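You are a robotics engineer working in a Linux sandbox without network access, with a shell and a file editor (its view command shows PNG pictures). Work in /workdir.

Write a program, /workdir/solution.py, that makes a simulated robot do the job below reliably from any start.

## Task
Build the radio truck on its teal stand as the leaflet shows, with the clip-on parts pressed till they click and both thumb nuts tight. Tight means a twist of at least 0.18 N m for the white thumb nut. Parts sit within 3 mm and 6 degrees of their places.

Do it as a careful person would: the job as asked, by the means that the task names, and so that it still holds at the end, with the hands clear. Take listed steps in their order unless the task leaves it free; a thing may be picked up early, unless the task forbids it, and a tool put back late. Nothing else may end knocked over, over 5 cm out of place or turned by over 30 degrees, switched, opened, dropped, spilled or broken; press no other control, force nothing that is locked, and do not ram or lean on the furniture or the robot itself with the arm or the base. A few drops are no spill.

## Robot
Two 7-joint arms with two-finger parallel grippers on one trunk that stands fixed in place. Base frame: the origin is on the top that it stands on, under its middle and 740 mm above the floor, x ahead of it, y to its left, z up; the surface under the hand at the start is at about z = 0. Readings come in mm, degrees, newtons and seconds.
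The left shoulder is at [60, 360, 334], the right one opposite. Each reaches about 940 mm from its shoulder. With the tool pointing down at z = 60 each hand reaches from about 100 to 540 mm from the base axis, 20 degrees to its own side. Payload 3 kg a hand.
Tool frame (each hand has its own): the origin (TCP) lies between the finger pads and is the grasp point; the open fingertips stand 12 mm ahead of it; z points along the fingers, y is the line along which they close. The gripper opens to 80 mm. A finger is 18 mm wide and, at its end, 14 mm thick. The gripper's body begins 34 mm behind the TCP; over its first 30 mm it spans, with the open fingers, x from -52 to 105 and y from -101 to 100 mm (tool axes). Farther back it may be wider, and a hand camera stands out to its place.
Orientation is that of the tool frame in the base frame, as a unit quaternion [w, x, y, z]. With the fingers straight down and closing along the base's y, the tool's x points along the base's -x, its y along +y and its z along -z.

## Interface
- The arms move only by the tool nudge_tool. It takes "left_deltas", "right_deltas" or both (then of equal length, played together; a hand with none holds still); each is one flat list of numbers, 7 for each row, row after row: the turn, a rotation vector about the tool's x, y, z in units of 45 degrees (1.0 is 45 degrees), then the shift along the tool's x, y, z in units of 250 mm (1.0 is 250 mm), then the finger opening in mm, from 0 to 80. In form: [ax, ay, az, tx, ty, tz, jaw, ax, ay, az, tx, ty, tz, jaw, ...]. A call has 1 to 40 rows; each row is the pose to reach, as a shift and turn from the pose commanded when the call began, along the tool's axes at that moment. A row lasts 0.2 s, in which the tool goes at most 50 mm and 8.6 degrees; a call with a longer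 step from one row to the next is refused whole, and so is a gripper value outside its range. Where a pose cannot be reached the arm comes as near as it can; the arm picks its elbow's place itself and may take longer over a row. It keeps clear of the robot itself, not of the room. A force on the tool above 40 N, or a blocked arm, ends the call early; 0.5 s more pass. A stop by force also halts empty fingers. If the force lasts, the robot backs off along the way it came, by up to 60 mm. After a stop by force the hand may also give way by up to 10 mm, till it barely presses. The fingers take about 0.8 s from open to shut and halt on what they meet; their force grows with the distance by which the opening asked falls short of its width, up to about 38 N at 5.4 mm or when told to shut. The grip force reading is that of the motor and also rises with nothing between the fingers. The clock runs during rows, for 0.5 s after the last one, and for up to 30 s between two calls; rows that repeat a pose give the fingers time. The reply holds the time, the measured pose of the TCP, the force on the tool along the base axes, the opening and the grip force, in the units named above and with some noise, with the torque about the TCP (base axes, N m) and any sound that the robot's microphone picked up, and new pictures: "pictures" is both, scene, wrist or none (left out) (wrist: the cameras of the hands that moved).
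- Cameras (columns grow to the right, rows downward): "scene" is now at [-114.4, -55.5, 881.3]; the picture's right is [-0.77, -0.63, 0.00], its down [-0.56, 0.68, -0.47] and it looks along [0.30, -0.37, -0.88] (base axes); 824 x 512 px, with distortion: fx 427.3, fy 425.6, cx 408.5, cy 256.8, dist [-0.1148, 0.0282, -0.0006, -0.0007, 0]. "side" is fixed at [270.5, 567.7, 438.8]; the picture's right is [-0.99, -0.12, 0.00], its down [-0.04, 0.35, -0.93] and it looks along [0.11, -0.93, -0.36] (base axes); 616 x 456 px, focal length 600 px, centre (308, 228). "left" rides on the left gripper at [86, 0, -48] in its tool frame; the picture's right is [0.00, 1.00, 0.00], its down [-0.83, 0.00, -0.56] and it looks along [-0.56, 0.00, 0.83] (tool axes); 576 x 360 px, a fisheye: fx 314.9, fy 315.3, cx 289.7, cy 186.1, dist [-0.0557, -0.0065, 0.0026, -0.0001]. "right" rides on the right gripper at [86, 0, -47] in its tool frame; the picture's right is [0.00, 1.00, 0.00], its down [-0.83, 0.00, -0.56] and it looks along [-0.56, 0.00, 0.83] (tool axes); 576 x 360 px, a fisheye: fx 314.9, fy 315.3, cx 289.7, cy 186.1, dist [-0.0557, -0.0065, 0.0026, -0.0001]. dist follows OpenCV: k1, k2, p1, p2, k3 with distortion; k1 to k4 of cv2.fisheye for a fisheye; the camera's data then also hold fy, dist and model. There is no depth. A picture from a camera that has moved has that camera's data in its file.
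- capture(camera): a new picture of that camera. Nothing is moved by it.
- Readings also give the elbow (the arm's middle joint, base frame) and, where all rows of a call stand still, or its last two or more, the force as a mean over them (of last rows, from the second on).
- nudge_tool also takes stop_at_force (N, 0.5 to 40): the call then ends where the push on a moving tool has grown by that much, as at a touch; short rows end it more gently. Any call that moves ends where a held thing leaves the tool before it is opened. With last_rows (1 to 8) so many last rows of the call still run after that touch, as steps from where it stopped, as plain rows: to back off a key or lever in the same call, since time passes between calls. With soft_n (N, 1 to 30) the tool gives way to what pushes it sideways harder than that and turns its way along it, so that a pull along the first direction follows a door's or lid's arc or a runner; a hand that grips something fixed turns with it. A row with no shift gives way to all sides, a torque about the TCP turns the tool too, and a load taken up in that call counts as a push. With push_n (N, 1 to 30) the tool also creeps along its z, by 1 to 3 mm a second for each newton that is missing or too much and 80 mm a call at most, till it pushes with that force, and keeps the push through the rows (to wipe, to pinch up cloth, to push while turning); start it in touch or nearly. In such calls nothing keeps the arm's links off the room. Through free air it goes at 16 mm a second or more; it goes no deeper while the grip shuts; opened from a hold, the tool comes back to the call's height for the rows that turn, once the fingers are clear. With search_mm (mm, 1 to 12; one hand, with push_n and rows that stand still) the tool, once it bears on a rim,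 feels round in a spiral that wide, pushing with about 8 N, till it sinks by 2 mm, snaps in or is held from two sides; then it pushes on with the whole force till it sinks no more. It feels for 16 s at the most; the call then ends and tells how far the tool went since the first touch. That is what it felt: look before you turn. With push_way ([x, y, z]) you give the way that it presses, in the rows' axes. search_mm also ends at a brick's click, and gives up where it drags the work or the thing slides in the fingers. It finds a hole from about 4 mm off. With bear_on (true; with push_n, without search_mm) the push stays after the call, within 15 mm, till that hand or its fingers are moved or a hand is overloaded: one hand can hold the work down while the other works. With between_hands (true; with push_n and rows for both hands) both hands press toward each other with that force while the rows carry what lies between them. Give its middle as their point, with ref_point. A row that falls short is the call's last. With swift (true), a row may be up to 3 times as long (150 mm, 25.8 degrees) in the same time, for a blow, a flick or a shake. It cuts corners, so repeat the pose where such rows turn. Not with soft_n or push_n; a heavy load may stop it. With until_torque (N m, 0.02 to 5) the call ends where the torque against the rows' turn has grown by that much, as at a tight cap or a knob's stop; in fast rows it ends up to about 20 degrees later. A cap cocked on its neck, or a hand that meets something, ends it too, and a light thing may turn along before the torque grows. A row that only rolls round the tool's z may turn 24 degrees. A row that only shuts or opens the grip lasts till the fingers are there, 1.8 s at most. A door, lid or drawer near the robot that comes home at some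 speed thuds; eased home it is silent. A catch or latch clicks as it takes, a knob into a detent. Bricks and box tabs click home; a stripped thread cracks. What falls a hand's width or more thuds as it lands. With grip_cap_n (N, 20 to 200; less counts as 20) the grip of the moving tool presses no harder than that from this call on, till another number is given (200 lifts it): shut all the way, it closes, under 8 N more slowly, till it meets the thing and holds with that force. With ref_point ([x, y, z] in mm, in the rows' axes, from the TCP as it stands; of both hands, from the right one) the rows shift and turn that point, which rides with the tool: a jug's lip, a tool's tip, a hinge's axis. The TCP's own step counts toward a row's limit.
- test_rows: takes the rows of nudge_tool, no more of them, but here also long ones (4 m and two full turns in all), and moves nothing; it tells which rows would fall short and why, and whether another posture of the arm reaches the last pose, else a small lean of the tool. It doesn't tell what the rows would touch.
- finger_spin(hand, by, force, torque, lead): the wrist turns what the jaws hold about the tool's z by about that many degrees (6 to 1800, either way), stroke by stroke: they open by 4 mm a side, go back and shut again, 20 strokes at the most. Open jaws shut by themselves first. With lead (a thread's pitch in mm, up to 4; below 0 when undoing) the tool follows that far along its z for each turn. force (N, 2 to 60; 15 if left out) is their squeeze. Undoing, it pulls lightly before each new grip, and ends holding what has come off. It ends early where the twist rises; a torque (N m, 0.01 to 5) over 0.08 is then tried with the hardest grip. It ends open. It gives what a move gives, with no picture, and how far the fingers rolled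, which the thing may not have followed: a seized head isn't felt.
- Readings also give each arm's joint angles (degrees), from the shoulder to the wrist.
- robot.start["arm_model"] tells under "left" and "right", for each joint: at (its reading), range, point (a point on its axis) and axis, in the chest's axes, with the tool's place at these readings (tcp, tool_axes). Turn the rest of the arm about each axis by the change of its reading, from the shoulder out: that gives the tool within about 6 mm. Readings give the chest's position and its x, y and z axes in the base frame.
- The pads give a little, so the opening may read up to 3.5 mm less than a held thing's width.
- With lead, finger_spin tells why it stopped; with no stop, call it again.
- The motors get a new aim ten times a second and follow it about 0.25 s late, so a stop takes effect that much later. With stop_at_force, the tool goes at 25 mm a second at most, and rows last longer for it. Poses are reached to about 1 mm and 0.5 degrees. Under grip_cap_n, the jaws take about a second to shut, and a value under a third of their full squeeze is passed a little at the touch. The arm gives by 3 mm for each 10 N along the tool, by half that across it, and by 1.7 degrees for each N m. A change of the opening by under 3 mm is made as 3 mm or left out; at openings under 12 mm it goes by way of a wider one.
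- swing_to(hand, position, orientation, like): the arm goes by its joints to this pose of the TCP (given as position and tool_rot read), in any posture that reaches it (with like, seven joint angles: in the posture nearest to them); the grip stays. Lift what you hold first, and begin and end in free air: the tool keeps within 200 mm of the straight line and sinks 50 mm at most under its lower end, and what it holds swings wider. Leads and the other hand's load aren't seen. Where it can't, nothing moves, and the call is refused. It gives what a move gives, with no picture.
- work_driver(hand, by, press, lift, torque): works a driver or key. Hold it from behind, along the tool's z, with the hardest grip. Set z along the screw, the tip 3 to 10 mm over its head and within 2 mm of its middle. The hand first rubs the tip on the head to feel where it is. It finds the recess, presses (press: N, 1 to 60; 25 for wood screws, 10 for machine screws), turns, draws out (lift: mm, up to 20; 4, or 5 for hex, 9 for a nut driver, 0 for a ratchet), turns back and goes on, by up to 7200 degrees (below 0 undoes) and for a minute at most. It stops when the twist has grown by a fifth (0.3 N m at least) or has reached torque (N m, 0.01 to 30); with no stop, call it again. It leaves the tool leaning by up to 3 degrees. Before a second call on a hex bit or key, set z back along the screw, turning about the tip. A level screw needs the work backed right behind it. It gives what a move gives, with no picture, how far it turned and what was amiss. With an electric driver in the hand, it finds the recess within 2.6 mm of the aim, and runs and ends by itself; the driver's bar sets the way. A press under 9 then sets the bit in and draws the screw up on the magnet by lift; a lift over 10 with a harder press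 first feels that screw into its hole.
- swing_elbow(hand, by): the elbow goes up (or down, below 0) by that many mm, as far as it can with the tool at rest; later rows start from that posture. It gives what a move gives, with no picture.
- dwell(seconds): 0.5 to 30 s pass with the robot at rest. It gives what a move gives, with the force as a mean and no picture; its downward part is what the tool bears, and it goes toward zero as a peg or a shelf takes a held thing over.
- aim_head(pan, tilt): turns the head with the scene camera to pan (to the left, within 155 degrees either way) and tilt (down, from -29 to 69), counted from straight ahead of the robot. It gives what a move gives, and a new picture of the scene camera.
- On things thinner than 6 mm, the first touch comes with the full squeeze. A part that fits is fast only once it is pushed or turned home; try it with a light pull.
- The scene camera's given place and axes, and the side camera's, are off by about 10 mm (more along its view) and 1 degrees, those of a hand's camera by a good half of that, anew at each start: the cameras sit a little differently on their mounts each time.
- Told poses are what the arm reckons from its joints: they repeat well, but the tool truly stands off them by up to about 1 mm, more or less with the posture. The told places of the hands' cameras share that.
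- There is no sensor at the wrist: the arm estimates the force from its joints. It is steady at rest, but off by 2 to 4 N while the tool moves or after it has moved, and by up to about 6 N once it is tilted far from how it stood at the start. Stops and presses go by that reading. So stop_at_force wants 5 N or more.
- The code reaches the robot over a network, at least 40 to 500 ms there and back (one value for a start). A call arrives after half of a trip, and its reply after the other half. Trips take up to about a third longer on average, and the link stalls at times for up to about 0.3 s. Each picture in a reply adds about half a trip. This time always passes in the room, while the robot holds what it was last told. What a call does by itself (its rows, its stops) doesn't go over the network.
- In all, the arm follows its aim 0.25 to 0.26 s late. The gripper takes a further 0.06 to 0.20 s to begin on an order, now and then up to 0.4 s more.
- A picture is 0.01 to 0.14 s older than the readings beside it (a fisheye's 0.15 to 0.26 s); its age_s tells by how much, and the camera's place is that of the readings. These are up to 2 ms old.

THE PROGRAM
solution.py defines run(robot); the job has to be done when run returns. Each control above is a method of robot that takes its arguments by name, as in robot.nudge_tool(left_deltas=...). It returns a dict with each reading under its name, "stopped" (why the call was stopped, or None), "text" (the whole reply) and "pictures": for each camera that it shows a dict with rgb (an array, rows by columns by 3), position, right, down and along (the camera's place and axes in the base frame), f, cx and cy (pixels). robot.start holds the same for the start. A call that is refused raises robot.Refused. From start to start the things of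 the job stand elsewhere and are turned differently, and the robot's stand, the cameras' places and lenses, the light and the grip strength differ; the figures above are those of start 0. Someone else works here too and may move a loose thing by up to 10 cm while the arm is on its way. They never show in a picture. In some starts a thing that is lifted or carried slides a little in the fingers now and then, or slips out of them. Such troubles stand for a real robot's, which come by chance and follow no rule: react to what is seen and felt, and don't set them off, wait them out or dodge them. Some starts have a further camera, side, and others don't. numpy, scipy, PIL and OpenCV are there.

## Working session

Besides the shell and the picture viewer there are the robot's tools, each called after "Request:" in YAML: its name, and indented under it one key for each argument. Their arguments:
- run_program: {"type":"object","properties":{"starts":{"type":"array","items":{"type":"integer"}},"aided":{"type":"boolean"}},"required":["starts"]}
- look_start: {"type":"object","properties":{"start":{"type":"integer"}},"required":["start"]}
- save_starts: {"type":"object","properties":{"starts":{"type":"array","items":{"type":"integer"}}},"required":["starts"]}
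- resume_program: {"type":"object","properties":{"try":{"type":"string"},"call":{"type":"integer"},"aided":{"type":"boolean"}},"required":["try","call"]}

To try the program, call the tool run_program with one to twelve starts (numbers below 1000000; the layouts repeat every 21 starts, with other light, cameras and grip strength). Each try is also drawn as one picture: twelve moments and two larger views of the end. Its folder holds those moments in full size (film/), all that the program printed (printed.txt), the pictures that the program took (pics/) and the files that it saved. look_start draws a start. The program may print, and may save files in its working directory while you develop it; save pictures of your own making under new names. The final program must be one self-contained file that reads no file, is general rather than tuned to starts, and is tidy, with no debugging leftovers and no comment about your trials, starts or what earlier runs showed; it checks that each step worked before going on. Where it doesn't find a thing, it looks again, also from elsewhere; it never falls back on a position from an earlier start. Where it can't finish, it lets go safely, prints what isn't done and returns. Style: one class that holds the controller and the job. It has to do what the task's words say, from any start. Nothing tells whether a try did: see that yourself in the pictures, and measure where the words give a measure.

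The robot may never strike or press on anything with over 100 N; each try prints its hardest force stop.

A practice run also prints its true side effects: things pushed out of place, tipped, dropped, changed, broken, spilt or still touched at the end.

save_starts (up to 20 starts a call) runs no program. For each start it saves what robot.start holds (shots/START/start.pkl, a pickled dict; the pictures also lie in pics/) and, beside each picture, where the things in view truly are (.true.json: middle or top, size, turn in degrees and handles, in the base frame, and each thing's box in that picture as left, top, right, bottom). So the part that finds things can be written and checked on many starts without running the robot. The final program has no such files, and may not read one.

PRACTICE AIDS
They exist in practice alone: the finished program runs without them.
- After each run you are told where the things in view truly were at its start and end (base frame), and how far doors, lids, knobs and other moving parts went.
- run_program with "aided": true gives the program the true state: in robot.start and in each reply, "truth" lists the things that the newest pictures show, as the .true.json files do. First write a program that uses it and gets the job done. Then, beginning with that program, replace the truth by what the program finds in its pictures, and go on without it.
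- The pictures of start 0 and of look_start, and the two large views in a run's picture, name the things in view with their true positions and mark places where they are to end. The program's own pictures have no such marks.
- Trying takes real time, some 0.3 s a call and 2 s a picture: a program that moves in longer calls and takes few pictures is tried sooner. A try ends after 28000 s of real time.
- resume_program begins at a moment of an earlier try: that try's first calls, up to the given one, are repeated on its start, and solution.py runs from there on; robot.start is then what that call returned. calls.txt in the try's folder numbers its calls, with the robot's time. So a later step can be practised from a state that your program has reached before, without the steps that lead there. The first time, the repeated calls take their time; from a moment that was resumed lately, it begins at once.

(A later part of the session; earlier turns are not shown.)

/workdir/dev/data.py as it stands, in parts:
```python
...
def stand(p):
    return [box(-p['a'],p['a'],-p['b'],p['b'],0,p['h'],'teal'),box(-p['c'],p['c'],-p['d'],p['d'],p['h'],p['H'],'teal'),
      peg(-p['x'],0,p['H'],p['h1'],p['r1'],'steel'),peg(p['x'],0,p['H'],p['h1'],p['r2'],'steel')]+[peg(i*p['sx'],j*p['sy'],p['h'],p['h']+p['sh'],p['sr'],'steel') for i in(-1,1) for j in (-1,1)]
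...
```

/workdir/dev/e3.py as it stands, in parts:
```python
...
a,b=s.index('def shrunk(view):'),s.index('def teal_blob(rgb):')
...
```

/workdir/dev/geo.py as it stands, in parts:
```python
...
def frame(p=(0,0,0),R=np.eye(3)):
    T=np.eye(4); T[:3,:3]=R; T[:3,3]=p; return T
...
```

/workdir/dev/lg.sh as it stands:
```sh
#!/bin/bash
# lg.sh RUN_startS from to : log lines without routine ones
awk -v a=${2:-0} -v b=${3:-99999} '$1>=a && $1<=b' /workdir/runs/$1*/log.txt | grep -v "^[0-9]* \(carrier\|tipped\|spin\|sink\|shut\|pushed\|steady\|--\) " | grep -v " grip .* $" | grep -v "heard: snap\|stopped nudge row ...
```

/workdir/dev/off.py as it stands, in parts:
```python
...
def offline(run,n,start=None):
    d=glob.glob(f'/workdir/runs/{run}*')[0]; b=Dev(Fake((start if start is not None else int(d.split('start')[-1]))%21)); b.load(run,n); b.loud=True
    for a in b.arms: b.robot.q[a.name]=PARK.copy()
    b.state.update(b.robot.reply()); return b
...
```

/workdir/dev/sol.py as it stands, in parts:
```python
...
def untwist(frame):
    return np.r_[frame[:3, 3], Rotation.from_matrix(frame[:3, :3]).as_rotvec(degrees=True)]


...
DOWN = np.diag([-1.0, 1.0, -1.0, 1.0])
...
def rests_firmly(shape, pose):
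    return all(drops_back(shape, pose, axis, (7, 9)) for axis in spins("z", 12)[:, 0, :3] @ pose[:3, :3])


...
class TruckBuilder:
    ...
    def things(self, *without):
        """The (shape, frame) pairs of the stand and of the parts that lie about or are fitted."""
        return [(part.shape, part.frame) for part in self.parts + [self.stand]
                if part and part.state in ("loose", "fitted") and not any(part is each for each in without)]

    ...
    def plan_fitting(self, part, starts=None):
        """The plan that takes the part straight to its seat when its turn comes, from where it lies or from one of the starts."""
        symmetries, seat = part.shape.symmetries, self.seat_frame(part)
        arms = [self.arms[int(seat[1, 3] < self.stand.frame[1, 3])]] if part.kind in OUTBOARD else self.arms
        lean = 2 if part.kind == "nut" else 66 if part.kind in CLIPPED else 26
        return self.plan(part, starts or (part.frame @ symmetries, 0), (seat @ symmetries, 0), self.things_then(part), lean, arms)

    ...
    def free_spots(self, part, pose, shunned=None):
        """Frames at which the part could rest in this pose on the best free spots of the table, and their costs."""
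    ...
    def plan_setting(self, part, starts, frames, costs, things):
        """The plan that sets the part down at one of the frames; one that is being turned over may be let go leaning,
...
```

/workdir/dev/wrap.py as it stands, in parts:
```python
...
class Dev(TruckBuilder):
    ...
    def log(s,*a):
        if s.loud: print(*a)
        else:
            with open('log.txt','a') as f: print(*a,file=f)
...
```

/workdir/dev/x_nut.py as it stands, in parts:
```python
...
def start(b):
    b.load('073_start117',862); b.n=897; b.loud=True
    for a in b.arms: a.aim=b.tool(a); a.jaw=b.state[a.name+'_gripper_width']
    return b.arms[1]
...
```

```bash
cd /workdir; cat src/45_grip.py
```

```text
# ---------------------------------------------------------------- ways to hold a part, and room for the hand

AXES = {"x": turn("z", 90), "y": np.eye(4), "z": turn("x", 90), "xz": turn("y", 43) @ turn("z", 90)}
# Where the pads may pinch a part: the point between them, the axis along which they close, the width there and a cost.
PINCHES = {
    "chassis": [((x, 0, 7), "y", 51.8, 0.1 + abs(x) / 120) for x in (0, -20, 20, -36, 36, -48, 48)]
               + [((s * 104, 0, 6), "y", 51.8, 2.5) for s in BOTH] + [((s * 90, 0, 45), "x", 5.8, 3) for s in BOTH]
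               + [((0, s * 20, 6.3), "z", 12.6, 0.5) for s in BOTH],
    "motor": [((3, 3.4, 13), "y", 32.4, 0.2), ((-3, 3.4, 13), "y", 32.4, 0.2), ((0, 3.4, 8), "y", 32.4, 0.6)]
             + [((0, y, 13), "x", 16.8, abs(y - 1) / 15) for y in (1, -7, 8)] + [((0, 0, 9.8), "z", 19.6, 0.5)],
    "battery": [((x, 0, 11), "y", 26.2, abs(x) / 40) for x in (0, -10, 10)] + [((10, 0, 5), "y", 26.2, 0.6)]
               + [((0, y, 11), "x", 45.2, 0.2 + y / 20) for y in (0, 7)] + [((0, 3, 8.3), "z", 15.8, 0.4)],
    "receiver": [((0, 0, 10), "y", 31.6, 0), ((0, 0, 10), "x", 21.6, 0.1), ((0, 8, 11), "x", 21.6, 0.5)]
                + [((5, 0, z), "y", 31.6, 0.5) for z in (5, 11)] + [((0, 0, 8), "z", 16, 0.4)],
    "geared axle": [((0, s * 43, 0), "x", 55.2, 0) for s in BOTH],
    "plain axle": [((0, 43, 0), "x", 55.2, 0)],
    "bumper": [((-4, 0, 7), "y", 57.6, 0.3), ((-10, 0, 7), "y", 57.6, 0.2), ((4, 0, 7), "y", 52, 0), ((-11, 0, 3), "y", 57.6, 0.6)]
              + [((-4.2, y, 7), "x", 24.3, 0.4) for y in (-17, 0, 17)] + [((-4, 0, 6.2), "z", 12.4, 0.4)],
    "bull bar": [((10, 0, 7), "y", 57.2, 0.2), ((-4, 0, 5), "y", 51.8, 0), ((12.8, 0, 22), "y", 39.2, 0.8)]
                + [((4.4, y, 5), "x", 24.8, 0.5) for y in (-17, 0, 17)] + [((12.8, 0, 18.9), "z", 37.8, 0.6), ((-3, 0, 4), "z", 8, 0.5)],
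    "body": [((x, 0, 10), "y", 55.4, abs(x - 10) / 120) for x in (10, -10, 30, -30)] + [((55, 0, 24), "y", 55.4, 0.4)]
            + [((20, s * 20, 10.2), "z", 10.5, 0.6) for s in BOTH],
    "spare wheel": [((0, 0, 10), "y", 53.6, 0), ((12, 0, 9), "z", 18, 0.5)],
    "nut": [((0, 0, 8), "y", 25.8, 0), ((3, 0, 6.8), "z", 13.6, 0.4)],
    "roll bar": [((0, 0, z), "y", 50.6, cost) for z, cost in ((30, 0), (38, 0.1), (46, 0.3))] + [((0, 0, 5), "y", 53.6, 0.5)]
                + [((0, 18, 5), "x", 17.6, 1), ((0, 22, 33), "y", 6.6, 1.2), ((2, 0, 4), "z", 7.9, 0.3)],
    "seat": [((0, 0, 8), "y", 33.8, 0), ((-8, 0, 18), "y", 33.4, 0.6), ((0, 0, 7), "x", 25.8, 0.8)]
            + [((0, y, 7), "x", 25.8, 1) for y in (-11, 11)] + [((7, 0, 5.8), "z", 11.6, 0.5), ((-1, 0, 16), "xz", 42.2, 0.6)],
    "exhaust": [((0, 0, z), "y", 14, cost) for z, cost in ((17, 0), (23, 0.1), (10, 0.2))] + [((0, 0, 21), "z", 41.9, 0.8)],
    "aerial": [((0, 0, 86), "y", 5.8, 3), ((0, 0, 11), "y", 13.8, 0), ((0, 0, 15), "y", 13.8, 0.3)],
    "cab": [((x, 0, z), "y", 53.6, cost) for x in (0, -8) for z, cost in ((28, 0), (36, 0.1))] + [((0, 0, 17), "x", 69.4, 0.8)],
    "beacon": [((0, 0, 8), "y", 14.6, 0), ((0, 0, 4), "y", 14.6, 0.6), ((0, 0, 7.7), "z", 15.4, 0.5)],
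}
# Parts that are held by a soft tyre, which gives by up to 20 mm in the grip.
AXLES = ("geared axle", "plain axle")
# Parts whose far end may sag in the grip.
LONG = AXLES + ("chassis", "body")
# Where the fingertips may press a part home: the point, and the radius of a small top there.
PRESSES = {
    "motor": ((0, 1, 19.6), 0), "receiver": ((0, 0, 16), 0), "bumper": ((-1, 0, 12), 0), "bull bar": ((12.8, 0, 37.8), 0),
    "roll bar": ((0, 0, 58.3), 0), "seat": ((6, 0, 11.6), 0), "exhaust": ((0, 0, 41.9), 4), "aerial": ((0, 0, 91.2), 3),
    "cab": ((-14, 0, 48.3), 0), "beacon": ((0, 0, 15.4), 6),
}
# The gap on each side of the part, the margin round the fingers, and what so little room costs.
TAKING = ((8, 5, 0), (6, 3, 0.15), (4, 2, 0.5), (3, 1, 1.2))
LEAVING = ((4, 3, 0), (2.5, 2, 0.2), (2, 0, 1.0))
TOUCHING = ((0, 3, 0), (0, 1, 0.6))
STEEPEST = 75


def thinned(solids, spacing):
    shape = make_shape(solids, spacing)
    return np.vstack([shape.edges, thinned_points(shape.skin, spacing)])


FINGER = thinned(hand_solids(0)[2:4], 4.5)
PALM = thinned(hand_solids(0)[4:6] + hand_solids(0)[7:], 12)


def make_holds(kind, shape):
    """The tool frames, in the part's frame, at which the hand can hold it, with their widths, costs and bearings.

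    A nut is best held on its axis, and an axle with its far wheel in the camera's sight."""
    holds = []
    for point, axis, width, cost in PINCHES[kind]:
        hand = make_hull(hand_solids(width + 2))
        hand.planes[hand.first[4]:, 3] -= 7 if kind == "aerial" else 2
        for flip, lean in np.ndindex(2, 45):
            angle = (lean * 8 + 180) % 360 - 180
            for side, depth in [(side, depth) for side in (0, -4.5, 4.5) for depth in (4, 7, 9.5)]:
                frame = shift(*point) @ AXES[axis] @ turn("z", 180 * flip) @ DOWN @ turn("y", angle) @ shift(side, 0, -depth)
                bearing = list(AXES).index(axis) * 90 + flip * 45 + lean
                extra = abs(side) / (4 if kind == "nut" else 25) + 3 * (kind in AXLES and inv(frame)[0, 3] < -15)
                holds.append((frame, width, cost + extra + (depth - 4) ** 2 / 70, bearing, hand))
    frames, widths, costs, bearings, hands = zip(*holds)
    return Record(frames=np.array(frames), widths=np.array(widths), costs=np.array(costs), bearings=np.array(bearings),
                  hands=hands, shape=shape)


def touch_frames(points, radius, yaws=12, angles=range(-45, 46, 9)):
    """The tool frames at which the shut fingers rest on these points: a small top under one fingertip, else their low edge."""
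    leaning = [shift(z=radius * np.tan(np.radians(abs(angle)))) @ DOWN @ turn("y", angle)
               @ shift(*(0, 6) if radius else (8.5 * np.sign(angle), 0), -12) for angle in angles]
    places = np.array([shift(*point) for point in np.atleast_2d(points)])
    return (places[:, None, None] @ spins("z", yaws)[:, None] @ leaning).reshape(-1, 4, 4)


def loose_holds(skin, centre, radius):
    """Sets of tool frames for dragging a part, with the widths between the fingers and the room that these need:
    round it from any side, then on a low top near its middle with the shut fingers or with one open finger."""
    frames = touch_frames(centre * [1, 1, 0] + [0, 0, 3], 0, 36, range(-40, 41, 8))
    yield frames, 2 * abs(frames[:, :3, 1] @ (skin - centre).T).max(1), TAKING
    tops = skin[np.argsort(-skin[:, 2])]
    tops = tops[np.unique(((tops - centre)[:, :2] * 3 / radius).round(), axis=0, return_index=True)[1]]
    tops = tops[np.argsort(norm((tops - centre)[:, :2], axis=1) + 0.6 * tops[:, 2])]
    for points in (tops[:2], tops[1:16]):
        frames = touch_frames(points, 0, 72, range(-60, 61, 3))
        yield frames, 0, TOUCHING
        for (aside, roll), s in product(((47, 0), (53, 24), (53, 38)), BOTH):
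            yield frames @ shift(z=12) @ turn("x", -s * roll) @ shift(0, s * aside, -12), 80, TOUCHING


def give(frame, force):
    """How far beyond the frame the tool has to aim to push down with that force; the arm is softest along the tool."""
    return 0.26 * force * ([0, 0, -1] - frame[2, 2] * frame[:3, 2])


def peck_places():
    """Level shifts that cover the doubt about where the studs are, from the middle out and now and then back there."""
    def ring(radius, first, step):
        return [radius * turn("z", angle)[:3, 0] for angle in range(first, 360, step)]

    middle = [np.zeros(3)]
    return middle + ring(1.6, 0, 120) + middle + ring(1.6, 60, 120) + ring(2.8, 30, 60) + ring(3.2, 0, 60) + middle


def drops_back(shape, pose, axis, angles):
    """Whether a part that is leant out of a resting pose about one of its axes is still rising through these angles."""
    ups = [pose[2, :3] @ twist(np.r_[0, 0, 0, unit(axis) * angle])[:3, :3] for angle in angles]
    return (np.diff(((shape.centre - shape.corners) @ np.transpose(ups)).max(0)) > 0).all()


def rests_firmly(shape, pose):
    return all(drops_back(shape, pose, axis, (7, 9)) for axis in spins("z", 12)[:, 0, :3] @ pose[:3, :3])


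def leans(shape, starts, pose):
    """Turns that leave a part, brought from one of the starts, short of the resting pose, into which it will then drop back."""
    found = {0: np.eye(4)}
    for axis in np.cross(starts[:, 2, :3], pose[2, :3]) if (starts[:, 2, :3] @ pose[2, :3]).max() < 0.8 else ():
        for angle in (12, 24, 36) if abs(unit(axis)[:2]).max() > 0.995 else ():
            if drops_back(shape, pose, axis, (angle, angle + 10, angle + 12)):
                found[(*unit(axis).round(), angle)] = twist(np.r_[0, 0, 0, unit(axis) * angle])
    return list(found.values())


def hold_fits(holds, index):
    """Whether the shut hand touches the part with its pads alone."""
    return depths(holds.hands[index], apply(inv(holds.frames[index]), holds.shape.skin)).min() > 0


def make_relief(things, fixtures, spots, slant=np.zeros(2)):
    """The height of the fixtures and of the (shape, frame) things over each mm of the table round the spots.

    Heights are taken along lines that lean by the slant (mm aside for each mm up)."""
    reach = 190 + 200 * abs(slant)
    low = spots.min(0) - reach
    size = ((spots.max(0) + reach - low) // 4 + 1).astype(int)
    origins = np.c_[low + 2 + 4 * np.mgrid[:size[0], :size[1]].reshape(2, -1).T + 220 * slant, np.full(size.prod(), 220)]
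    tops = []
    for batch in np.array_split(origins, len(origins) // 5000 + 1):
        enter, leave = cast(fixtures, batch, -np.r_[slant, 1][None])
        tops.append(np.where((enter < leave) & (leave > 0), np.maximum(220 - enter, 0), 0))
    heights, barred = (np.kron((np.vstack(tops) * chosen).max(1).reshape(size), np.ones((4, 4))).astype(np.float32)
                       for chosen in (fixtures.colours != "barred", fixtures.colours == "barred"))
    for shape, frame in things:
        points = apply(frame, np.vstack([shape.skin, shape.edges]))
        cells = (points[:, :2] - points[:, 2:] * slant - low).astype(int)
        inside = ((cells >= 0) & (cells < heights.shape)).all(1)
        np.maximum.at(heights, tuple(cells[inside].T), points[inside, 2])
    return Record(low=low, slant=slant, heights=cv2.morphologyEx(heights, cv2.MORPH_CLOSE, np.ones((3, 3))), barred=barred, widened={})


def headroom(relief, frames, points, margin):
    """For each frame, how high its lowest points stay over all that lies within the margin of them."""
    if margin not in relief.widened:
        kernel = cv2.getStructuringElement(cv2.MORPH_ELLIPSE, (2 * margin + 1,) * 2)
        relief.widened[margin] = np.maximum(cv2.dilate(relief.heights, kernel), relief.barred)
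    shear = shift(*-relief.low)[:3]
    shear[:2, 2] = -relief.slant
    points, rooms = np.c_[points, np.ones(len(points))].T.astype(np.float32), []
    for batch in np.array_split((shear @ frames).astype(np.float32), len(frames) // 200 + 1):
        x, y, z = batch.transpose(1, 0, 2) @ points
        rooms.append((z - relief.widened[margin][x.astype(np.int32), y.astype(np.int32)]).min(1))
    return np.concatenate(rooms)


def tilt_costs(rows, lean, skew=0.45):
    """From the z rows of tool frames, what it costs that the tool leans; inf where that is by more than lean,
    where its fingers would close along a slope steeper than skew, or where it would touch the table."""
    tilts = np.degrees(np.arccos(np.clip(-rows[..., 2], -1, 1)))
    lowest = (rows @ np.array([(-9, 0, 12, 1), (9, 0, 12, 1), (92, 0, -43, 1), (-53, 0, -40, 1)]).T).min(-1)
    return np.where((tilts < lean) & (abs(rows[..., 1]) < skew) & (lowest > 0.9), (tilts / 50) ** 2, np.inf)


def least_costs(holds, frames, costs, lean):
    """For each hold, the least that it can cost at one of the part's frames."""
    order = np.argsort(np.broadcast_to(costs, len(frames)))
    chosen = order[np.unique(frames[order, 2].round(3) + 0.0, axis=0, return_index=True)[1]]
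    return (tilt_costs(frames[chosen, 2] @ holds.frames, lean) + np.broadcast_to(costs, len(frames))[chosen]).min(1)


def room_costs(relief, frames, widths, levels, lean=STEEPEST, skew=0.45):
    """For a hand let down from above to each frame: what its room costs (inf if it has none), and the gap to open by."""
    size, widths = frames.shape[:-2], np.broadcast_to(widths, frames.shape[:-2]).ravel()
    frames = frames.reshape(-1, 4, 4)
    costs, gaps = np.full(len(frames), np.inf), np.zeros(len(frames))
    tilts = tilt_costs(frames[:, 2], lean, skew)
    chosen = np.flatnonzero(np.isfinite(tilts))
    for gap, margin, cost in levels:
        gaps[chosen] = np.minimum(gap, 39.8 - widths[chosen] / 2)
        aside = (widths[chosen] / 2 + gaps[chosen])[:, None, None] * (shift(y=1) - np.eye(4))
        room = np.minimum(*(headroom(relief, frames[chosen] @ (np.eye(4) + s * aside), FINGER * [1, s, 1], margin) for s in BOTH))
        costs[chosen[room > 0.9]] = cost + np.maximum(0, 2.5 - room[room > 0.9]) / 6
        chosen = chosen[room <= 0.9]
    chosen = np.flatnonzero(np.isfinite(costs))
    room = headroom(relief, frames[chosen], PALM, 8)
    costs[chosen] += np.where(room > 3, np.maximum(0, 12 - room) / 18, np.inf)
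    return (costs + tilts).reshape(size), gaps.reshape(size)
```

```bash
cd /workdir; awk '$1>=486 && $1<=630' runs/076_start132*/log.txt | cut -c1-200 | head -120; cat dev/show4.py; ls runs/076_start132/ | head -30
```

```text
486 -- bull bar 1 736s
486 == bull bar right 2.86 [12 0 13 0 64 0] 8.00 4.00 [25 64]
491 place bull bar 0.68 [0.1 -1.2 -1.9 -1.0 -0.0 -0.0] 1
493 place bull bar 0.83 [-0.6 0.1 -0.1 1.4 0.1 0.1] 2
495 shut 57.40 57.20 28.60 [-0.2 0.4 0.1 -0.2 0.2 -0.2]
501 same bull bar 1 
501 carrier [0.8 -0.3 -0.7 0.0 0.1 -0.0] 0.38 225
503 carrier [0.8 -0.3 -0.9 0.1 0.1 -0.0] 0.40 449
505 carrier [0.9 -0.3 -0.7 0.2 0.1 -0.0] 0.42 650
506 steady 0.00
512 pecks [1.69] at [-0.3 0.2 0.2]
513 pushed [1.0 -0.2 -2.1] 0.60 [-0.2 0.1 -0.2] 10.20
514 pushed [0.9 -0.2 -2.4] 11.80 [-0.2 0.1 -0.2] 21.30
515 pushed [0.9 -0.2 -2.5] 15.80 [-0.2 0.1 -0.3] 28.20
522 carrier [0.9 -0.3 -0.6 0.2 0.0 0.0] 0.44 853
523 steady 0.00
549 pecks [2.0 0.6 1.7 1.6 1.8 1.5 1.6 1.6 1.3 1.8 1.8 1.9 1.8 1.5 1.3 2.0 1.7 1.9 1.6 1.6 1.7] at [0.1 0.6 -0.0]
550 pushed [0.2 0.1 0.2] 12.10 [-0.0 -0.1 -0.1] 11.70
551 pushed [0.2 -0.1 -0.5] 19.20 [-0.0 -0.1 -0.2] 23.20
552 pushed [1.0 -0.1 -4.9] 8.60 [0.1 -0.1 -0.2] 30.10
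559 carrier [0.9 -0.3 -0.6 0.2 0.0 0.0] 0.44 1051
560 steady 0.00
586 pecks [0.1 -0.0 0.3 0.3 -0.0 0.3 0.2 -0.2 0.7 0.3 0.4 -0.0 0.2 -0.0 -0.1 0.5 0.4 0.1 -0.0 0.6 -0.3] at [-0.5 0.5 0.0]
587 pushed [0.1 0.0 -0.1] 11.00 [0.0 0.1 -0.1] 11.40
588 pushed [0.2 -0.1 -0.3] 19.00 [0.0 0.1 -0.2] 22.60
589 pushed [0.2 -0.6 -1.6] 23.90 [-0.1 0.1 -0.2] 29.50
596 put back
605 -- bull bar 2 1001s
605 == bull bar right 4.86 [12 0 13 0 64 0] 8.00 4.00 [25 64]
607 place bull bar 0.42 [-0.1 -0.1 38.5 -179.9 0.1 -0.4] 1
629 found bull bar 0.90 [382.3 -485.9 5.5] [0.8 0.0 -0.5]
629 seek bull bar 11 []
629 -- bull bar 3 1026s
629 shift bull bar right 0.75 7.85 [375.90 -15.50]
"show4.py RUN n,n,.. : whole wrist pictures with overlays -> m1.png"
import sys,cv2,numpy as np,os
from wrap import *
from sv import sheet
run=sys.argv[1]; vs=views_of(run); SH={}; ims=[]
for n in map(int,sys.argv[2].split(',')):
    v=dress(min(vs,key=lambda v:abs(v.n-n))); im=np.clip(255*(v.rgb[...,::-1]/np.percentile(v.rgb,99))**0.7,0,255).astype(np.uint8).copy()
    th=[(SH.get(k) or SH.setdefault(k,make_shape(SOLIDS[k])),T,st,k) for k,T,st in v.things]
    for s,T,st,k in th if len(sys.argv)<4 else []:
        if norm(T[:3,3]-v.tool[:3,3])>330: continue
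        for p in project(v,seen_edges(v,s,T,[(a,b) for a,b,_,_ in th if b is not T and norm(b[:3,3]-T[:3,3])<150],200)[0]): cv2.circle(im,(int(p[0]),int(p[1])),0,(0,255,0) if st=='held' else (255,0,255),-1)
    cv2.putText(im,str(v.n),(3,14),0,0.5,(0,255,255),1); ims.append(im)
sheet(ims,min(int(os.environ.get('C',3)),len(ims)),'/workdir/m1.png')
calls.txt
film
film.png
log.txt
pics
printed.txt
solution.py
state1008.pkl
state1024.pkl
state104.pkl
state1040.pkl
state1056.pkl
state1084.pkl
state1102.pkl
state1118.pkl
state1134.pkl
state1150.pkl
state1166.pkl
state1193.pkl
state1212.pkl
state1228.pkl
state1244.pkl
state1260.pkl
state127.pkl
state1276.pkl
state1303.pkl
state1322.pkl
state1338.pkl
state1354.pkl
state1370.pkl
```

```bash
cd /workdir/dev; C=3 ../py show4.py 076_start132 493,496,501,505,521,558,595,607,620 2>&1 | tail -3; ls ../runs/076_start132/pics | awk -F_ '$1>=486 && $1<=630' | grep png | tr '\n' ' '
```

```text
489_left.png 491_left.png 493_left.png 496_left.png 505_left.png 509_left.png 511_left.png 514_left.png 519_left.png 521_left.png 523_left.png 548_right.png 550_right.png 553_right.png 558_right.png 561_right.png 563_right.png 580_right.png 619_right.png 
```

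View /workdir/m1.png

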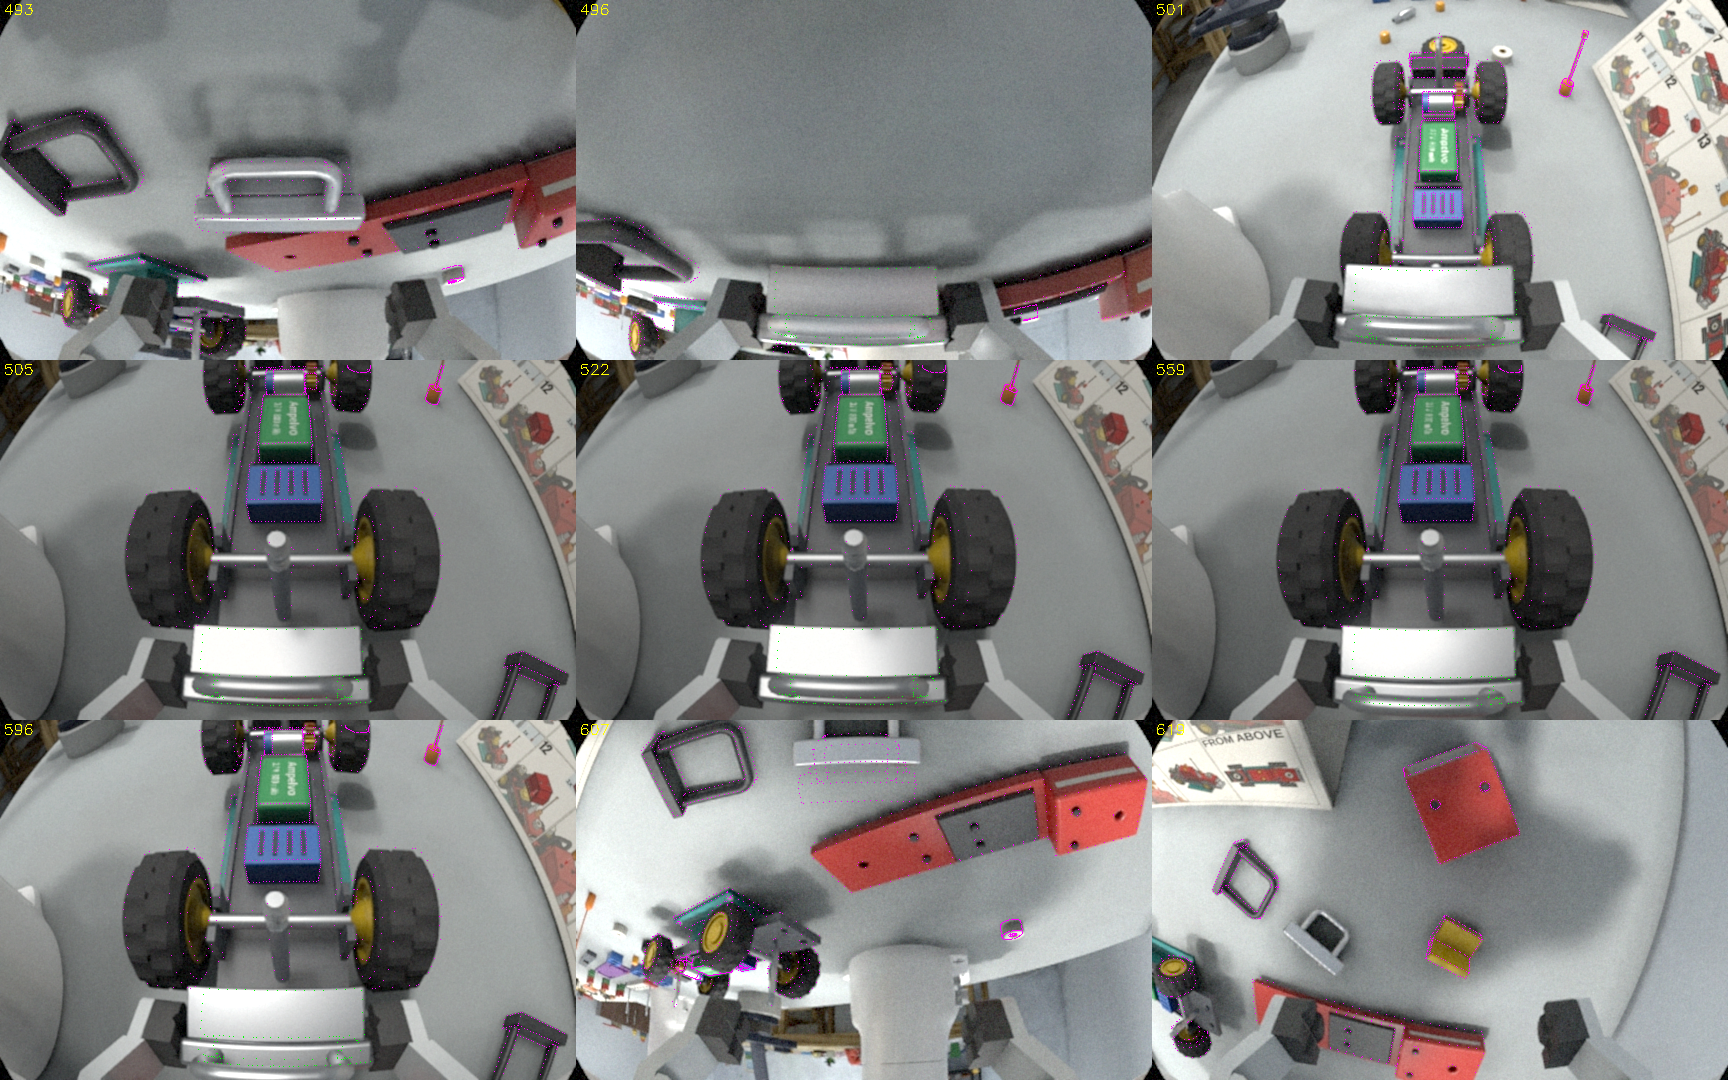

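```bash
cd /workdir/dev; ls ../runs/076_start132/*.pkl | sed 's/.*state//' | sort -n | tr '\n' ' '; cat > t_b132.py <<'EOF'
from off import *
import time
b=offline('076_start132',663)
p=[x for x in b.parts if x.kind=='bull bar'][0]
print(p.frame.round(2), b.stand.frame[:3,3])
for i,t in enumerate(p.shape.templates): print(i,t.pose[2,:3].round(2),rests_firmly(p.shape,t.pose))
poses=[t.pose for t in p.shape.templates]
here=(p.frame@p.shape.symmetries,0)
for i,pose in enumerate(poses):
    fr,c=b.free_spots(p,pose)
    t=time.time(); a=b.plan_fitting(p,(fr,c)); 
    s=b.plan_setting(p,here,fr,c,b.things(p))
    print(i,len(fr),'fit',a and (round(a.cost,2),a.arm.name,untwist(a.hold@inv(DOWN)).round(),a.start[:3,3].round(),[int(np.degrees(np.arccos(-w.goal[2,2]))) for w in (a.pick,a.place)]),'set',s and (round(s.cost,2),s.arm.name,s.rest[:3,3].round()),round(time.time()-t,1))
EOF
../py t_b132.py 2>&1 | cut -c1-220 | head -30; cat st_push.py
```

```text
../runs/076_start132/views.pkl 87.pkl 104.pkl 127.pkl 147.pkl 164.pkl 183.pkl 200.pkl 202.pkl 268.pkl 306.pkl 364.pkl 390.pkl 422.pkl 450.pkl 486.pkl 605.pkl 629.pkl 647.pkl 663.pkl 692.pkl 711.pkl 727.pkl 754.pkl 773.pkl 789.pkl 805.pkl 821.pkl 837.pkl 864.pkl 882.pkl 898.pkl 914.pkl 930.pkl 946.pkl 973.pkl 992.pkl 1008.pkl 1024.pkl 1040.pkl 1056.pkl 1084.pkl 1102.pkl 1118.pkl 1134.pkl 1150.pkl 1166.pkl 1193.pkl 1212.pkl 1228.pkl 1244.pkl 1260.pkl 1276.pkl 1303.pkl 1322.pkl 1338.pkl 1354.pkl 1370.pkl 1386.pkl 1413.pkl 1432.pkl 1448.pkl 1464.pkl 1480.pkl 1496.pkl 1523.pkl 1541.pkl 1557.pkl 1573.pkl 1589.pkl 1605.pkl 1632.pkl 1650.pkl 1666.pkl 1682.pkl 1698.pkl 1714.pkl [[  0.27   0.87   0.42 375.9 ]
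 [  0.47  -0.5    0.73 -15.5 ]
 [  0.84   0.    -0.55  11.07]
 [  0.     0.     0.     1.  ]] [ 273.85 -248.75    0.43]
0 [-0.  0.  1.] True
1 [1. 0. 0.] False
2 [-1.  0.  0.] True
3 [0.17 0.99 0.  ] True
4 [ 0.17 -0.99  0.  ] True
5 [ 0.84  0.   -0.55] True
0 144 fit (np.float64(7.3), 'right', array([14.,  0., 28.,  0., 56.,  0.]), array([385.,  -4.,   0.]), [56, 56]) set (np.float64(5.45), 'right', array([321.,  13.,   0.])) 4.9
1 144 fit (np.float64(5.08), 'right', array([12.,  0., 13.,  0., 64.,  0.]), array([369.,  -9.,   8.]), [25, 64]) set (np.float64(0.45), 'right', array([394.,  17.,   8.])) 2.2
2 144 fit None set None 0.6
3 144 fit None set None 0.8
4 144 fit None set None 0.9
5 144 fit None set (np.float64(0.23), 'right', array([394.,  16.,  11.])) 0.7
import glob,re,collections
out=collections.defaultdict(list)
for f in sorted(glob.glob('/workdir/runs/06[0-7]*/log.txt')+glob.glob('/workdir/runs/07*/log.txt')):
    k=None; h=None; snap=False
    for l in open(f):
        m=re.match(r'\d+ == ([a-z ]+) (left|right)',l)
        if m: k=m[1]
        m=re.match(r'\d+ thumb ([a-z ]+) (left|right)',l)
        if m: k='T '+m[1]; h=0; out[k].append('|')
        m=re.match(r'\d+ pecks \[([^\]]*)\]',l)
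        if m: h=float(m[1].split()[-1]); snap=False; out[k].append('|%.1f:'%h)
        if 'snap' in l: snap=True
        m=re.match(r'\d+ pushed \[\S+ \S+ (\S+)\] (\S+)',l)
        if m: out[k].append('%.1f/%d%s'%(h+float(m[1]),float(m[2]),'*' if snap else '')); snap=False
for k,v in out.items(): print(k,' '.join(v).replace(': ',':'))
```

```bash
cd /workdir/dev; cat > st_help.py <<'EOF'
import glob,re,collections
out=collections.defaultdict(list)
for f in sorted(glob.glob('/workdir/runs/06[0-7]*/log.txt')+glob.glob('/workdir/runs/07*/log.txt')):
    k=None; snap=False
    for l in open(f):
        m=re.match(r'\d+ == ([a-z ]+) (left|right).* \[(\d+) (\d+)\]',l)
        if m: k=m[1]; tilt=m[4]
        m=re.match(r'\d+ thumb ([a-z ]+) (left|right)',l)
        if m: k='T '+m[1]; out[k].append('\n   |')
        m=re.match(r'\d+ pecks \[([^\]]*)\]',l)
        if m: h=float(m[1].split()[-1]); snap=False; out[k].append('|t%s %.1f:'%(tilt,h))
        if 'snap' in l: snap=True
        m=re.match(r'\d+ pushed \[\S+ \S+ (\S+)\] (\S+) \[\S+ \S+ (\S+)\] (\S+)',l)
        if m: out[k].append('%.1f/%d/%d%s'%(float(m[1]),float(m[2]),float(m[4]),'*' if snap else '')); snap=False
for k,v in out.items():
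    if k.replace('T ','') in ('motor','bumper','bull bar'): print(k,' '.join(v).replace(': ',':'),'\n')
EOF
../py st_help.py | cut -c1-3500
```

```text
motor |t0 1.3:-1.3/15/20* |t0 1.3:-1.2/18/27* |t0 1.7:-1.5/21/24* |t7 1.0:|t0 2.0:-1.5/13/26* |t0 1.4:-1.1/23/26* |t7 0.6:|t0 1.3:-1.3/23/27* |t0 0.3:-1.2/16/25 -2.1/20/36* |t0 1.8:-1.4/20/26* |t0 0.9:-1.4/21/29* |t0 2.1:-1.3/22/26* |t0 1.3:-2.1/18/28* |t32 1.3:|t0 1.7:-1.2/15/27 -1.7/20/38* |t0 0.9:-1.5/22/26* |t0 0.8:-2.9/15/23* |t0 2.8:-2.5/18/26* |t0 1.6:-1.4/0/0 |t32 1.0:|t32 0.3:|t0 1.2:-1.4/18/20* |t0 0.7:-1.4/18/25* |t32 0.5:|t0 0.7:-1.2/19/27* |t32 0.6:|t0 1.2:-0.2/12/11 -1.3/20/25* |t0 0.8:-0.4/7/11 -1.5/18/26* |t0 0.8:-0.3/13/13 -1.3/21/27* |t0 1.8:-0.1/11/12 -1.3/18/27* |t0 1.0:-0.2/11/16 -1.1/20/28* |t0 1.4:-0.2/11/12 -1.3/20/24* |t0 0.5:-0.5/5/7 -0.8/14/21 -1.8/18/28* |t7 1.2:|t0 1.9:-0.1/12/14 -1.2/20/28* |t0 0.8:-0.7/7/14 -2.2/15/27* |t0 0.9:-0.4/9/10 -1.6/19/25* |t32 0.7:|t0 0.8:-0.2/8/12 -1.1/14/25* |t0 1.0:-0.3/9/3 -1.6/16/16* |t0 0.8:-0.5/8/13 -1.5/21/27* |t8 0.6:|t0 0.6:-0.2/10/12 -1.1/20/23* |t24 1.8:|t0 1.7:-0.1/10/18 -1.0/18/34* |t0 1.4:-0.1/8/6 -1.4/16/19* |t0 1.0:-1.9/7/13 -3.2/16/26* |t0 1.0:-1.2/10/11 -2.5/20/26* |t0 0.8:-0.1/10/12 -1.2/21/24* |t32 0.6:|t0 1.4:-0.2/9/15 -1.3/19/26* |t0 1.3:-0.2/11/16 -1.5/20/27* |t0 1.1:-0.4/12/15 -1.8/20/26* |t0 0.7:-0.8/8/4 -1.8/18/19* |t0 2.1:-0.1/12/11 -3.1/15/26* |t0 1.4:-0.2/10/14 -1.2/20/28* 

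bumper |t7 0.9:-1.0/15/20* |t7 1.4:-1.5/19/23* |t15 1.6:-1.7/22/26* |t15 0.7:-2.2/23/25* |t7 0.6:-1.9/14/25* |t16 1.5:-0.7/25/25* |t7 1.7:-2.2/20/26* |t15 1.5:-1.3/30/26* |t7 4.4:-2.2/20/18 |t7 2.1:-0.3/26/23 |t15 2.3:-1.2/26/26* |t16 0.8:-1.2/28/25* |t7 0.7:-2.1/28/27* |t7 1.1:-1.8/24/24* |t15 1.9:-1.8/22/29* |t7 1.7:-1.8/17/25* |t16 0.8:-1.3/28/25* |t8 1.4:-0.9/23/23* |t15 0.6:-1.4/25/28* |t15 1.3:-1.0/26/28* |t15 1.9:-2.9/20/29* |t15 1.2:-1.6/17/19* |t15 0.5:-1.5/22/25* |t15 2.3:-1.5/26/24 -2.6/33/32 |t24 0.9:-1.4/20/22 -5.1/19/34 |t24 -0.0:-2.0/21/21* |t15 2.0:-1.4/24/28* |t16 1.2:-1.3/26/28* |t15 0.5:-0.5/12/14 -1.7/24/26* |t15 1.0:-0.3/12/12 -1.3/26/27* |t64 1.2:-0.1/7/10 -0.4/16/23 -1.2/21/32* |t16 0.3:-0.2/6/14 -1.6/17/27* |t15 1.2:-0.2/12/15 -1.0/25/27* |t15 1.6:-0.4/12/11 -1.2/25/26* |t7 0.9:-0.8/8/7 -2.1/16/21* |t7 0.6:-0.8/11/15 -2.7/24/26* |t7 1.5:-0.3/12/14 -1.6/27/28* |t7 1.1:-0.2/9/11 -1.3/18/28* |t16 1.1:-0.3/14/12 -1.1/28/26* |t15 0.7:-0.2/13/11 -1.1/25/26* |t7 1.3:-0.1/11/8 -0.9/19/19* |t16 0.6:-0.5/14/12 -1.4/26/26* |t16 0.8:-0.2/15/11 -2.1/27/25* |t15 1.7:-2.9/6/13* |t15 0.6:-0.4/10/11 -1.8/21/26* |t15 1.2:-0.2/8/14 -1.1/18/27* |t7 2.3:-1.6/8/9 -1.8/17/24 -2.8/21/30* |t15 0.3:-0.4/12/18 -1.3/26/29* |t0 1.4:-0.5/15/12 -1.6/29/27* |t16 2.0:-0.2/12/12 -1.7/24/28* |t15 0.5:-0.3/12/11 -1.3/25/25* |t15 1.0:-0.7/10/16 -2.2/22/27* |t15 1.8:-0.1/13/14 -3.0/-2/2* |t16 1.5:-0.3/10/17 -1.4/22/28* |t7 2.6:-0.2/11/9 -2.1/20/24* |t15 1.3:-0.4/13/11 -1.3/25/26* |t8 2.2:-0.1/15/15 -1.4/26/28* 

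bull bar |t64 1.3:-1.0/16/17 |t64 2.4:-1.7/17/21 |t64 1.4:-1.6/17/21 |t32 1.4:-1.1/22/17* |t56 2.1:-1.0/14/21* |t56 2.6:-0.8/20/25* |t64 2.3:-0.8/16/25* |t32 1.6:-1.1/21/17* |t56 2.0:-1.1/20/24* |t56 2.8:-0.9/20/27* |t48 1.7:-1.0/21/27* |t64 1.6:-0.6/20/22* |t48 0.7:-1.3/18/25* |t56 3.1:-1.1/20/24* |t40 2.7:1.0/29/25 |t64 2.2:-0.4/16/23 |t64 2.5:-1.2/16/24* |t64 1.9:-0.9/18/26* |t56 0.5:-1.2/15/22* |t32 1.8:-1.9/21/30* |t64 0.3:-0.9/17/23* |t56 0.8:-1.4/18/26* |t48 1.1:-1.1/21/24* |t64 1.7:-0.9/23/22* |t56 1.8:-1.2/15/21* |t56 2.8:-0.6/18/25* |t0 0.3:-1.0/21/21* |t56 0.9:-1.4/14/24 -2.7/21/33* |t48 2.1:0.1/25/25 0.0/33/33 |t48 2.3:-0.1/25/23 -0.1/32/31 |t48 2.0:-0.1/25/24 -0.2/36/32 |t56 2.3:-0.9/23/25* |t64 6.5:|t64 0.9:-0.2/10/10 -0.7/10/24* |t64 2.4:0.0/5/11 -0.9/13/24* |t64 1.7:0.0/14/13 -0.4/22/22 -0.5/30/29 |t64 1.4:-0.3/9/13 -0.4/22/22 -0.4/31/29 |t64 1.5:-0.2/10/12 -0.2/23/21 -0.3/32/29 |t48 0.3:-0.8/8/10 -1.9/22/24* |t56 2.7:-0.1/10/14 -1.2/19/25* |t56 3.6:|t56 2.0:0.0/8/9 -0.8/16/20* |t56 3.4:0.3/12/11 -0.8/21/25* |t40 3.0:|t56 0.8:-0.9/9/8 -2.0/18/20* |t48 2.2:-0.1/13/13 -1.0/21/26* |t48 2.8:0.3/11/11 -0.2/22/22 -0.6/29/30 |t48 1.8:0.2/10/13 0.2/22/23 -0.1/33/31 |t48 1.5:0.4/11/11 0.3/26/21 0.2/34/29 |t56 1.9:0.2/11/11 -0.6/20/22* |t64 1.5:0.0/12/9 -1.0/17/21* |t40 1.5:0.2/11/11 -0.9/21/22* |t64 2.8:0.1/9/16 -1.3/18/27* |t64 2.1:0.0/12/12 -1.1/21/26* |t56 2.7:0.4/10/14 0.4/20/26 0.3/29/33 |t56 2.3:0.5/14/11 0.5/23/25 0.5/32/33 |t56 2.7:0.3/9/11 0.2/20/25 0.1/31/34 |t15 1.3:-0.3/10/12 -1.3/25/27* |t48 0.9:-0.2/13/13 -1.0/22/24* |t56 3.2:|t64 0.5:-0.2/10/12 -1.1/18/23* |t40 2.7:0.0/11/12 -1.1/19/26* |t40 2.6:-0.1/11/10 -1.8/19/23* |t15 0.9:-0.5/10/12 -1.7/25/27* |t56 4.8:|t64 3.4:0.4/15/14 -0.8/20/27* |t56 2.9:0.0/10/12 -0.3/21/26 -0.4/29/34 |t56 2.6:0.0/15/13 -0.2/22/24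 -0.2/29/35 |t56 2.5:0.0/12/14 -0.2/23/25 -0.2/30/36 |t40 1.7:-0.3/12/15 -0.9/22/26* |t64 1.7:-2.1/0/10 -2.4/11/21 -2.5/15/28 |t64 1.7:0.2/12/11 -0.5/19/23 -4.9/8/30 |t64 -0.3:-0.1/11/11 -0.3/19/22 -1.6/23/29 |t56 1.9:0.0/15/14 -0.7/22/25* |t64 0.6:-0.3/10/14 -1.5/19/25* 

T motor 
   | 0.0/27/25* 
   | 0.2/28/26* 
   | -0.2/25/27* 
   | -0.3/25/24* 
   | 0.2/25/30* 
   | -0.3/3/4* 
   | -0.4/23/21* 
   | -0.1/2/1* 
   | -0.2/13/16* 
   | 0.3/11/12 -0.7/22/29* 
   | 0.1/14/11* 
   | -0.2/13/6* 
   | 1.2/13/11 -0.0/27/25* 

T bumper 
   | 1.8/25/17* 
   | -3.8/13/23 -4.1/22/32 
   | -3.5/14/22 -3.7/22/31 
   | -4.2/12/23 -4.4/18/31 
```

```bash
cd /workdir/dev; cat > st_top.py <<'EOF'
import glob,re,collections
for f in sorted(glob.glob('/workdir/runs/06[0-9]*/log.txt')+glob.glob('/workdir/runs/07*/log.txt')):
    k=None; L=open(f).read().split('\n')
    for i,l in enumerate(L):
        m=re.match(r'\d+ == ([a-z ]+) (left|right).* \[(\d+) (\d+)\]',l)
        if m: k=m[1]; tilt=m[4]
        m=re.match(r'(\d+) pecks \[([^\]]*)\]',l)
        if m:
            h=list(map(float,m[2].split()))
            if len(h)>=8 or (len(h)>=3 and max(h)<2.6): print(f.split('/')[-2][:3]+'_'+f.split('start')[-1][:-8],m[1],k,'t'+tilt,len(h),'max',max(h),'min',min(h),'last',h[-1],'SNAP' if any('snap' in x for x in L[i-1:i+7]) else '')
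EOF
../py st_top.py | cut -c1-200 | tail -70; W=210 ./lg.sh 076_start127 1030 1330
```

```text
060_4 599 bull bar t64 21 max 2.4 min 0.1 last 2.4 
060_4 634 bull bar t64 21 max 1.8 min 0.5 last 1.4 
060_4 1014 roll bar t48 21 max 3.9 min 3.0 last 3.5 
060_4 1040 roll bar t48 21 max 3.7 min 2.8 last 3.6 
060_4 1087 roll bar t0 5 max 2.1 min -0.2 last -0.2 SNAP
060_5 290 receiver t7 13 max 4.1 min 1.1 last 1.3 SNAP
060_7 725 aerial t0 15 max 4.4 min 0.9 last 0.9 SNAP
060_9 676 roll bar t48 21 max 4.1 min 2.9 last 4.1 
060_9 702 roll bar t48 21 max 4.0 min 2.9 last 3.0 
060_9 839 cab t7 14 max 4.1 min 1.2 last 1.6 SNAP
062_5 1058 aerial t0 14 max 5.2 min 1.6 last 1.6 SNAP
064_0 728 bull bar t32 8 max 3.9 min 1.6 last 1.6 SNAP
064_0 1114 roll bar t48 21 max 4.4 min 3.3 last 4.0 SNAP
064_0 1127 roll bar t48 8 max 4.2 min 1.6 last 1.6 SNAP
064_2 764 roll bar t48 21 max 3.6 min 2.5 last 2.5 
064_2 790 roll bar t48 21 max 3.4 min 2.2 last 2.6 
066_27 611 bumper t7 15 max 5.9 min 3.0 last 4.4 
066_32 438 bull bar t56 12 max 5.7 min 3.1 last 3.1 SNAP
066_33 992 seat t0 21 max 6.8 min 6.0 last 6.1 
066_33 1013 seat t0 16 max 4.1 min 2.6 last 2.6 
066_35 812 aerial t0 17 max 5.9 min 2.1 last 2.1 
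066_35 838 aerial t0 21 max 2.2 min 1.9 last 1.9 
067_42 1122 aerial t0 17 max 4.9 min 0.7 last 0.7 
067_42 1150 aerial t0 21 max 0.9 min 0.2 last 0.4 
067_54 696 roll bar t48 3 max 2.4 min 0.7 last 0.7 SNAP
067_56 1033 roll bar t48 21 max 3.7 min 2.8 last 2.8 
067_56 1059 roll bar t48 21 max 3.9 min 2.8 last 3.6 
070_57 913 roll bar t48 24 max 4.2 min 1.3 last 1.3 SNAP
070_59 719 aerial t0 12 max 3.8 min -0.0 last -0.0 
070_59 747 aerial t0 21 max 1.0 min -0.1 last -0.1 
070_59 775 aerial t0 21 max 0.5 min -0.6 last -0.3 
070_60 431 bumper t15 19 max 3.5 min 2.3 last 2.3 
070_77 445 bull bar t48 13 max 5.7 min 2.1 last 2.1 
071_76 887 roll bar t48 13 max 3.7 min 1.1 last 1.1 SNAP
071_79 623 bull bar t64 19 max 4.3 min 1.7 last 1.7 
071_79 1125 beacon t0 8 max 4.9 min 3.7 last 3.7 SNAP
072_108 779 roll bar t48 10 max 2.8 min 2.2 last 2.2 
072_110 690 roll bar t48 4 max 2.5 min 1.1 last 1.1 SNAP
072_119 796 seat t7 21 max 1.2 min -0.1 last 0.8 
072_119 822 seat t7 21 max 1.2 min -0.2 last 0.9 
073_114 755 roll bar t48 12 max 3.1 min 0.3 last 0.3 SNAP
075_121 945 roll bar t48 36 max 3.0 min 1.0 last 1.0 SNAP
075_130 946 roll bar t48 10 max 2.9 min 1.0 last 1.0 SNAP
075_141 629 bull bar t40 9 max 5.1 min 2.6 last 2.6 SNAP
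075_141 917 roll bar t48 12 max 3.2 min 2.2 last 2.2 SNAP
075_144 671 roll bar t48 13 max 3.6 min 0.9 last 0.9 SNAP
076_124 737 roll bar t48 13 max 4.1 min 1.2 last 1.2 SNAP
076_127 1140 beacon t24 20 max 3.0 min 2.3 last 2.3 
076_127 1169 beacon t24 21 max 2.1 min 1.0 last 1.8 
076_127 1198 beacon t24 21 max 1.2 min 0.1 last 0.8 
076_127 1252 beacon t24 21 max 4.7 min 4.1 last 4.4 
076_127 1279 beacon t24 21 max 4.6 min 3.9 last 4.4 
076_127 1306 beacon t24 21 max 4.5 min 4.0 last 4.3 
076_127 1359 beacon t24 20 max 3.3 min 1.9 last 1.9 
076_127 1387 beacon t24 20 max 1.7 min 0.2 last 0.2 
076_127 1415 beacon t24 21 max 1.3 min 0.2 last 1.0 
076_127 1470 beacon t24 21 max 4.5 min 3.9 last 4.5 
076_127 1497 beacon t24 21 max 4.6 min 4.1 last 4.3 
076_127 1524 beacon t24 21 max 4.6 min 3.9 last 4.3 
076_127 1569 beacon t24 4 max 2.2 min 0.1 last 0.1 
076_127 1585 beacon t24 9 max 2.2 min 0.2 last 0.2 
076_127 1681 beacon t32 9 max 4.8 min 3.4 last 3.4 
076_127 1703 beacon t32 14 max 4.5 min 2.7 last 2.7 
076_127 1723 beacon t32 12 max 4.0 min 2.5 last 2.6 
076_132 549 bull bar t64 21 max 2.0 min 0.6 last 1.7 
076_132 586 bull bar t64 21 max 0.7 min -0.3 last -0.3 
076_139 729 roll bar t48 8 max 3.4 min 0.9 last 0.9 SNAP
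1030 same beacon 1 
1036 pecks [1.44] at [0.2 0.3 -0.2]
1040 clear 0 0 [-3.0 inf -1.7 inf -1.7 inf -2.3 inf -1.3 inf]
1042 == beacon right 0.56 [0 0 15 0 0 180] 8.00 4.00 [0 0]
1056   SLIP  []
1081 found beacon 1.27 [433.4 -41.0 7.8] [-0.0 0.0 1.0]
1081 seek beacon 10 []
1081 == beacon right 1.01 [-4 0 17 -37 0 176] 8.00 4.00 [24 24]
1102 == beacon right 1.06 [-4 0 17 -37 0 176] 8.00 4.00 [24 24]
1115 same beacon 1 
1140 pecks [2.8 2.5 2.9 2.6 2.9 2.9 2.7 2.6 3.0 3.0 2.9 2.6 2.5 2.4 2.6 3.0 2.9 2.5 2.4 2.3] at [3.1 2.7 0.0]
1169 pecks [1.8 1.9 2.1 1.7 1.9 2.0 1.9 1.7 2.0 1.8 1.4 1.6 1.3 1.3 1.4 1.7 1.5 1.6 1.3 1.0 1.8] at [0.2 0.4 -0.0]
1176 SLID [-2.3 -2.0 4.5]
1198 pecks [0.7 0.4 0.8 1.2 0.3 0.9 0.1 0.2 0.6 0.9 0.4 0.6 0.5 0.8 0.8 0.7 0.9 0.5 0.8 0.5 0.8] at [0.5 0.7 0.0]
1205 put back
1213 == beacon left 1.05 [4 0 17 0 24 0] 8.00 4.00 [24 24]
1226 same beacon 1 
1252 pecks [4.7 4.3 4.6 4.5 4.7 4.7 4.6 4.5 4.5 4.3 4.4 4.5 4.4 4.7 4.7 4.3 4.1 4.4 4.5 4.5 4.4] at [-0.0 0.7 -0.0]
1279 pecks [4.3 4.6 4.5 4.5 4.6 4.4 4.5 4.4 4.5 4.2 4.4 4.4 4.6 4.4 4.2 4.2 3.9 4.4 4.4 4.3 4.4] at [-0.2 0.8 -0.0]
1306 pecks [4.3 4.4 4.4 4.5 4.4 4.5 4.3 4.5 4.3 4.0 4.2 4.5 4.4 4.4 4.4 4.0 4.1 4.4 4.3 4.3 4.3] at [0.0 1.2 0.0]
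1311 put back
1320 == beacon right 1.06 [4 0 17 0 24 0] 8.00 4.00 [24 24]
1321   short left [477.4 361.2 908.0] [-2.1 1.2 1.9] 0.34 [4 -15 -2 59 -1 90 0] []
```

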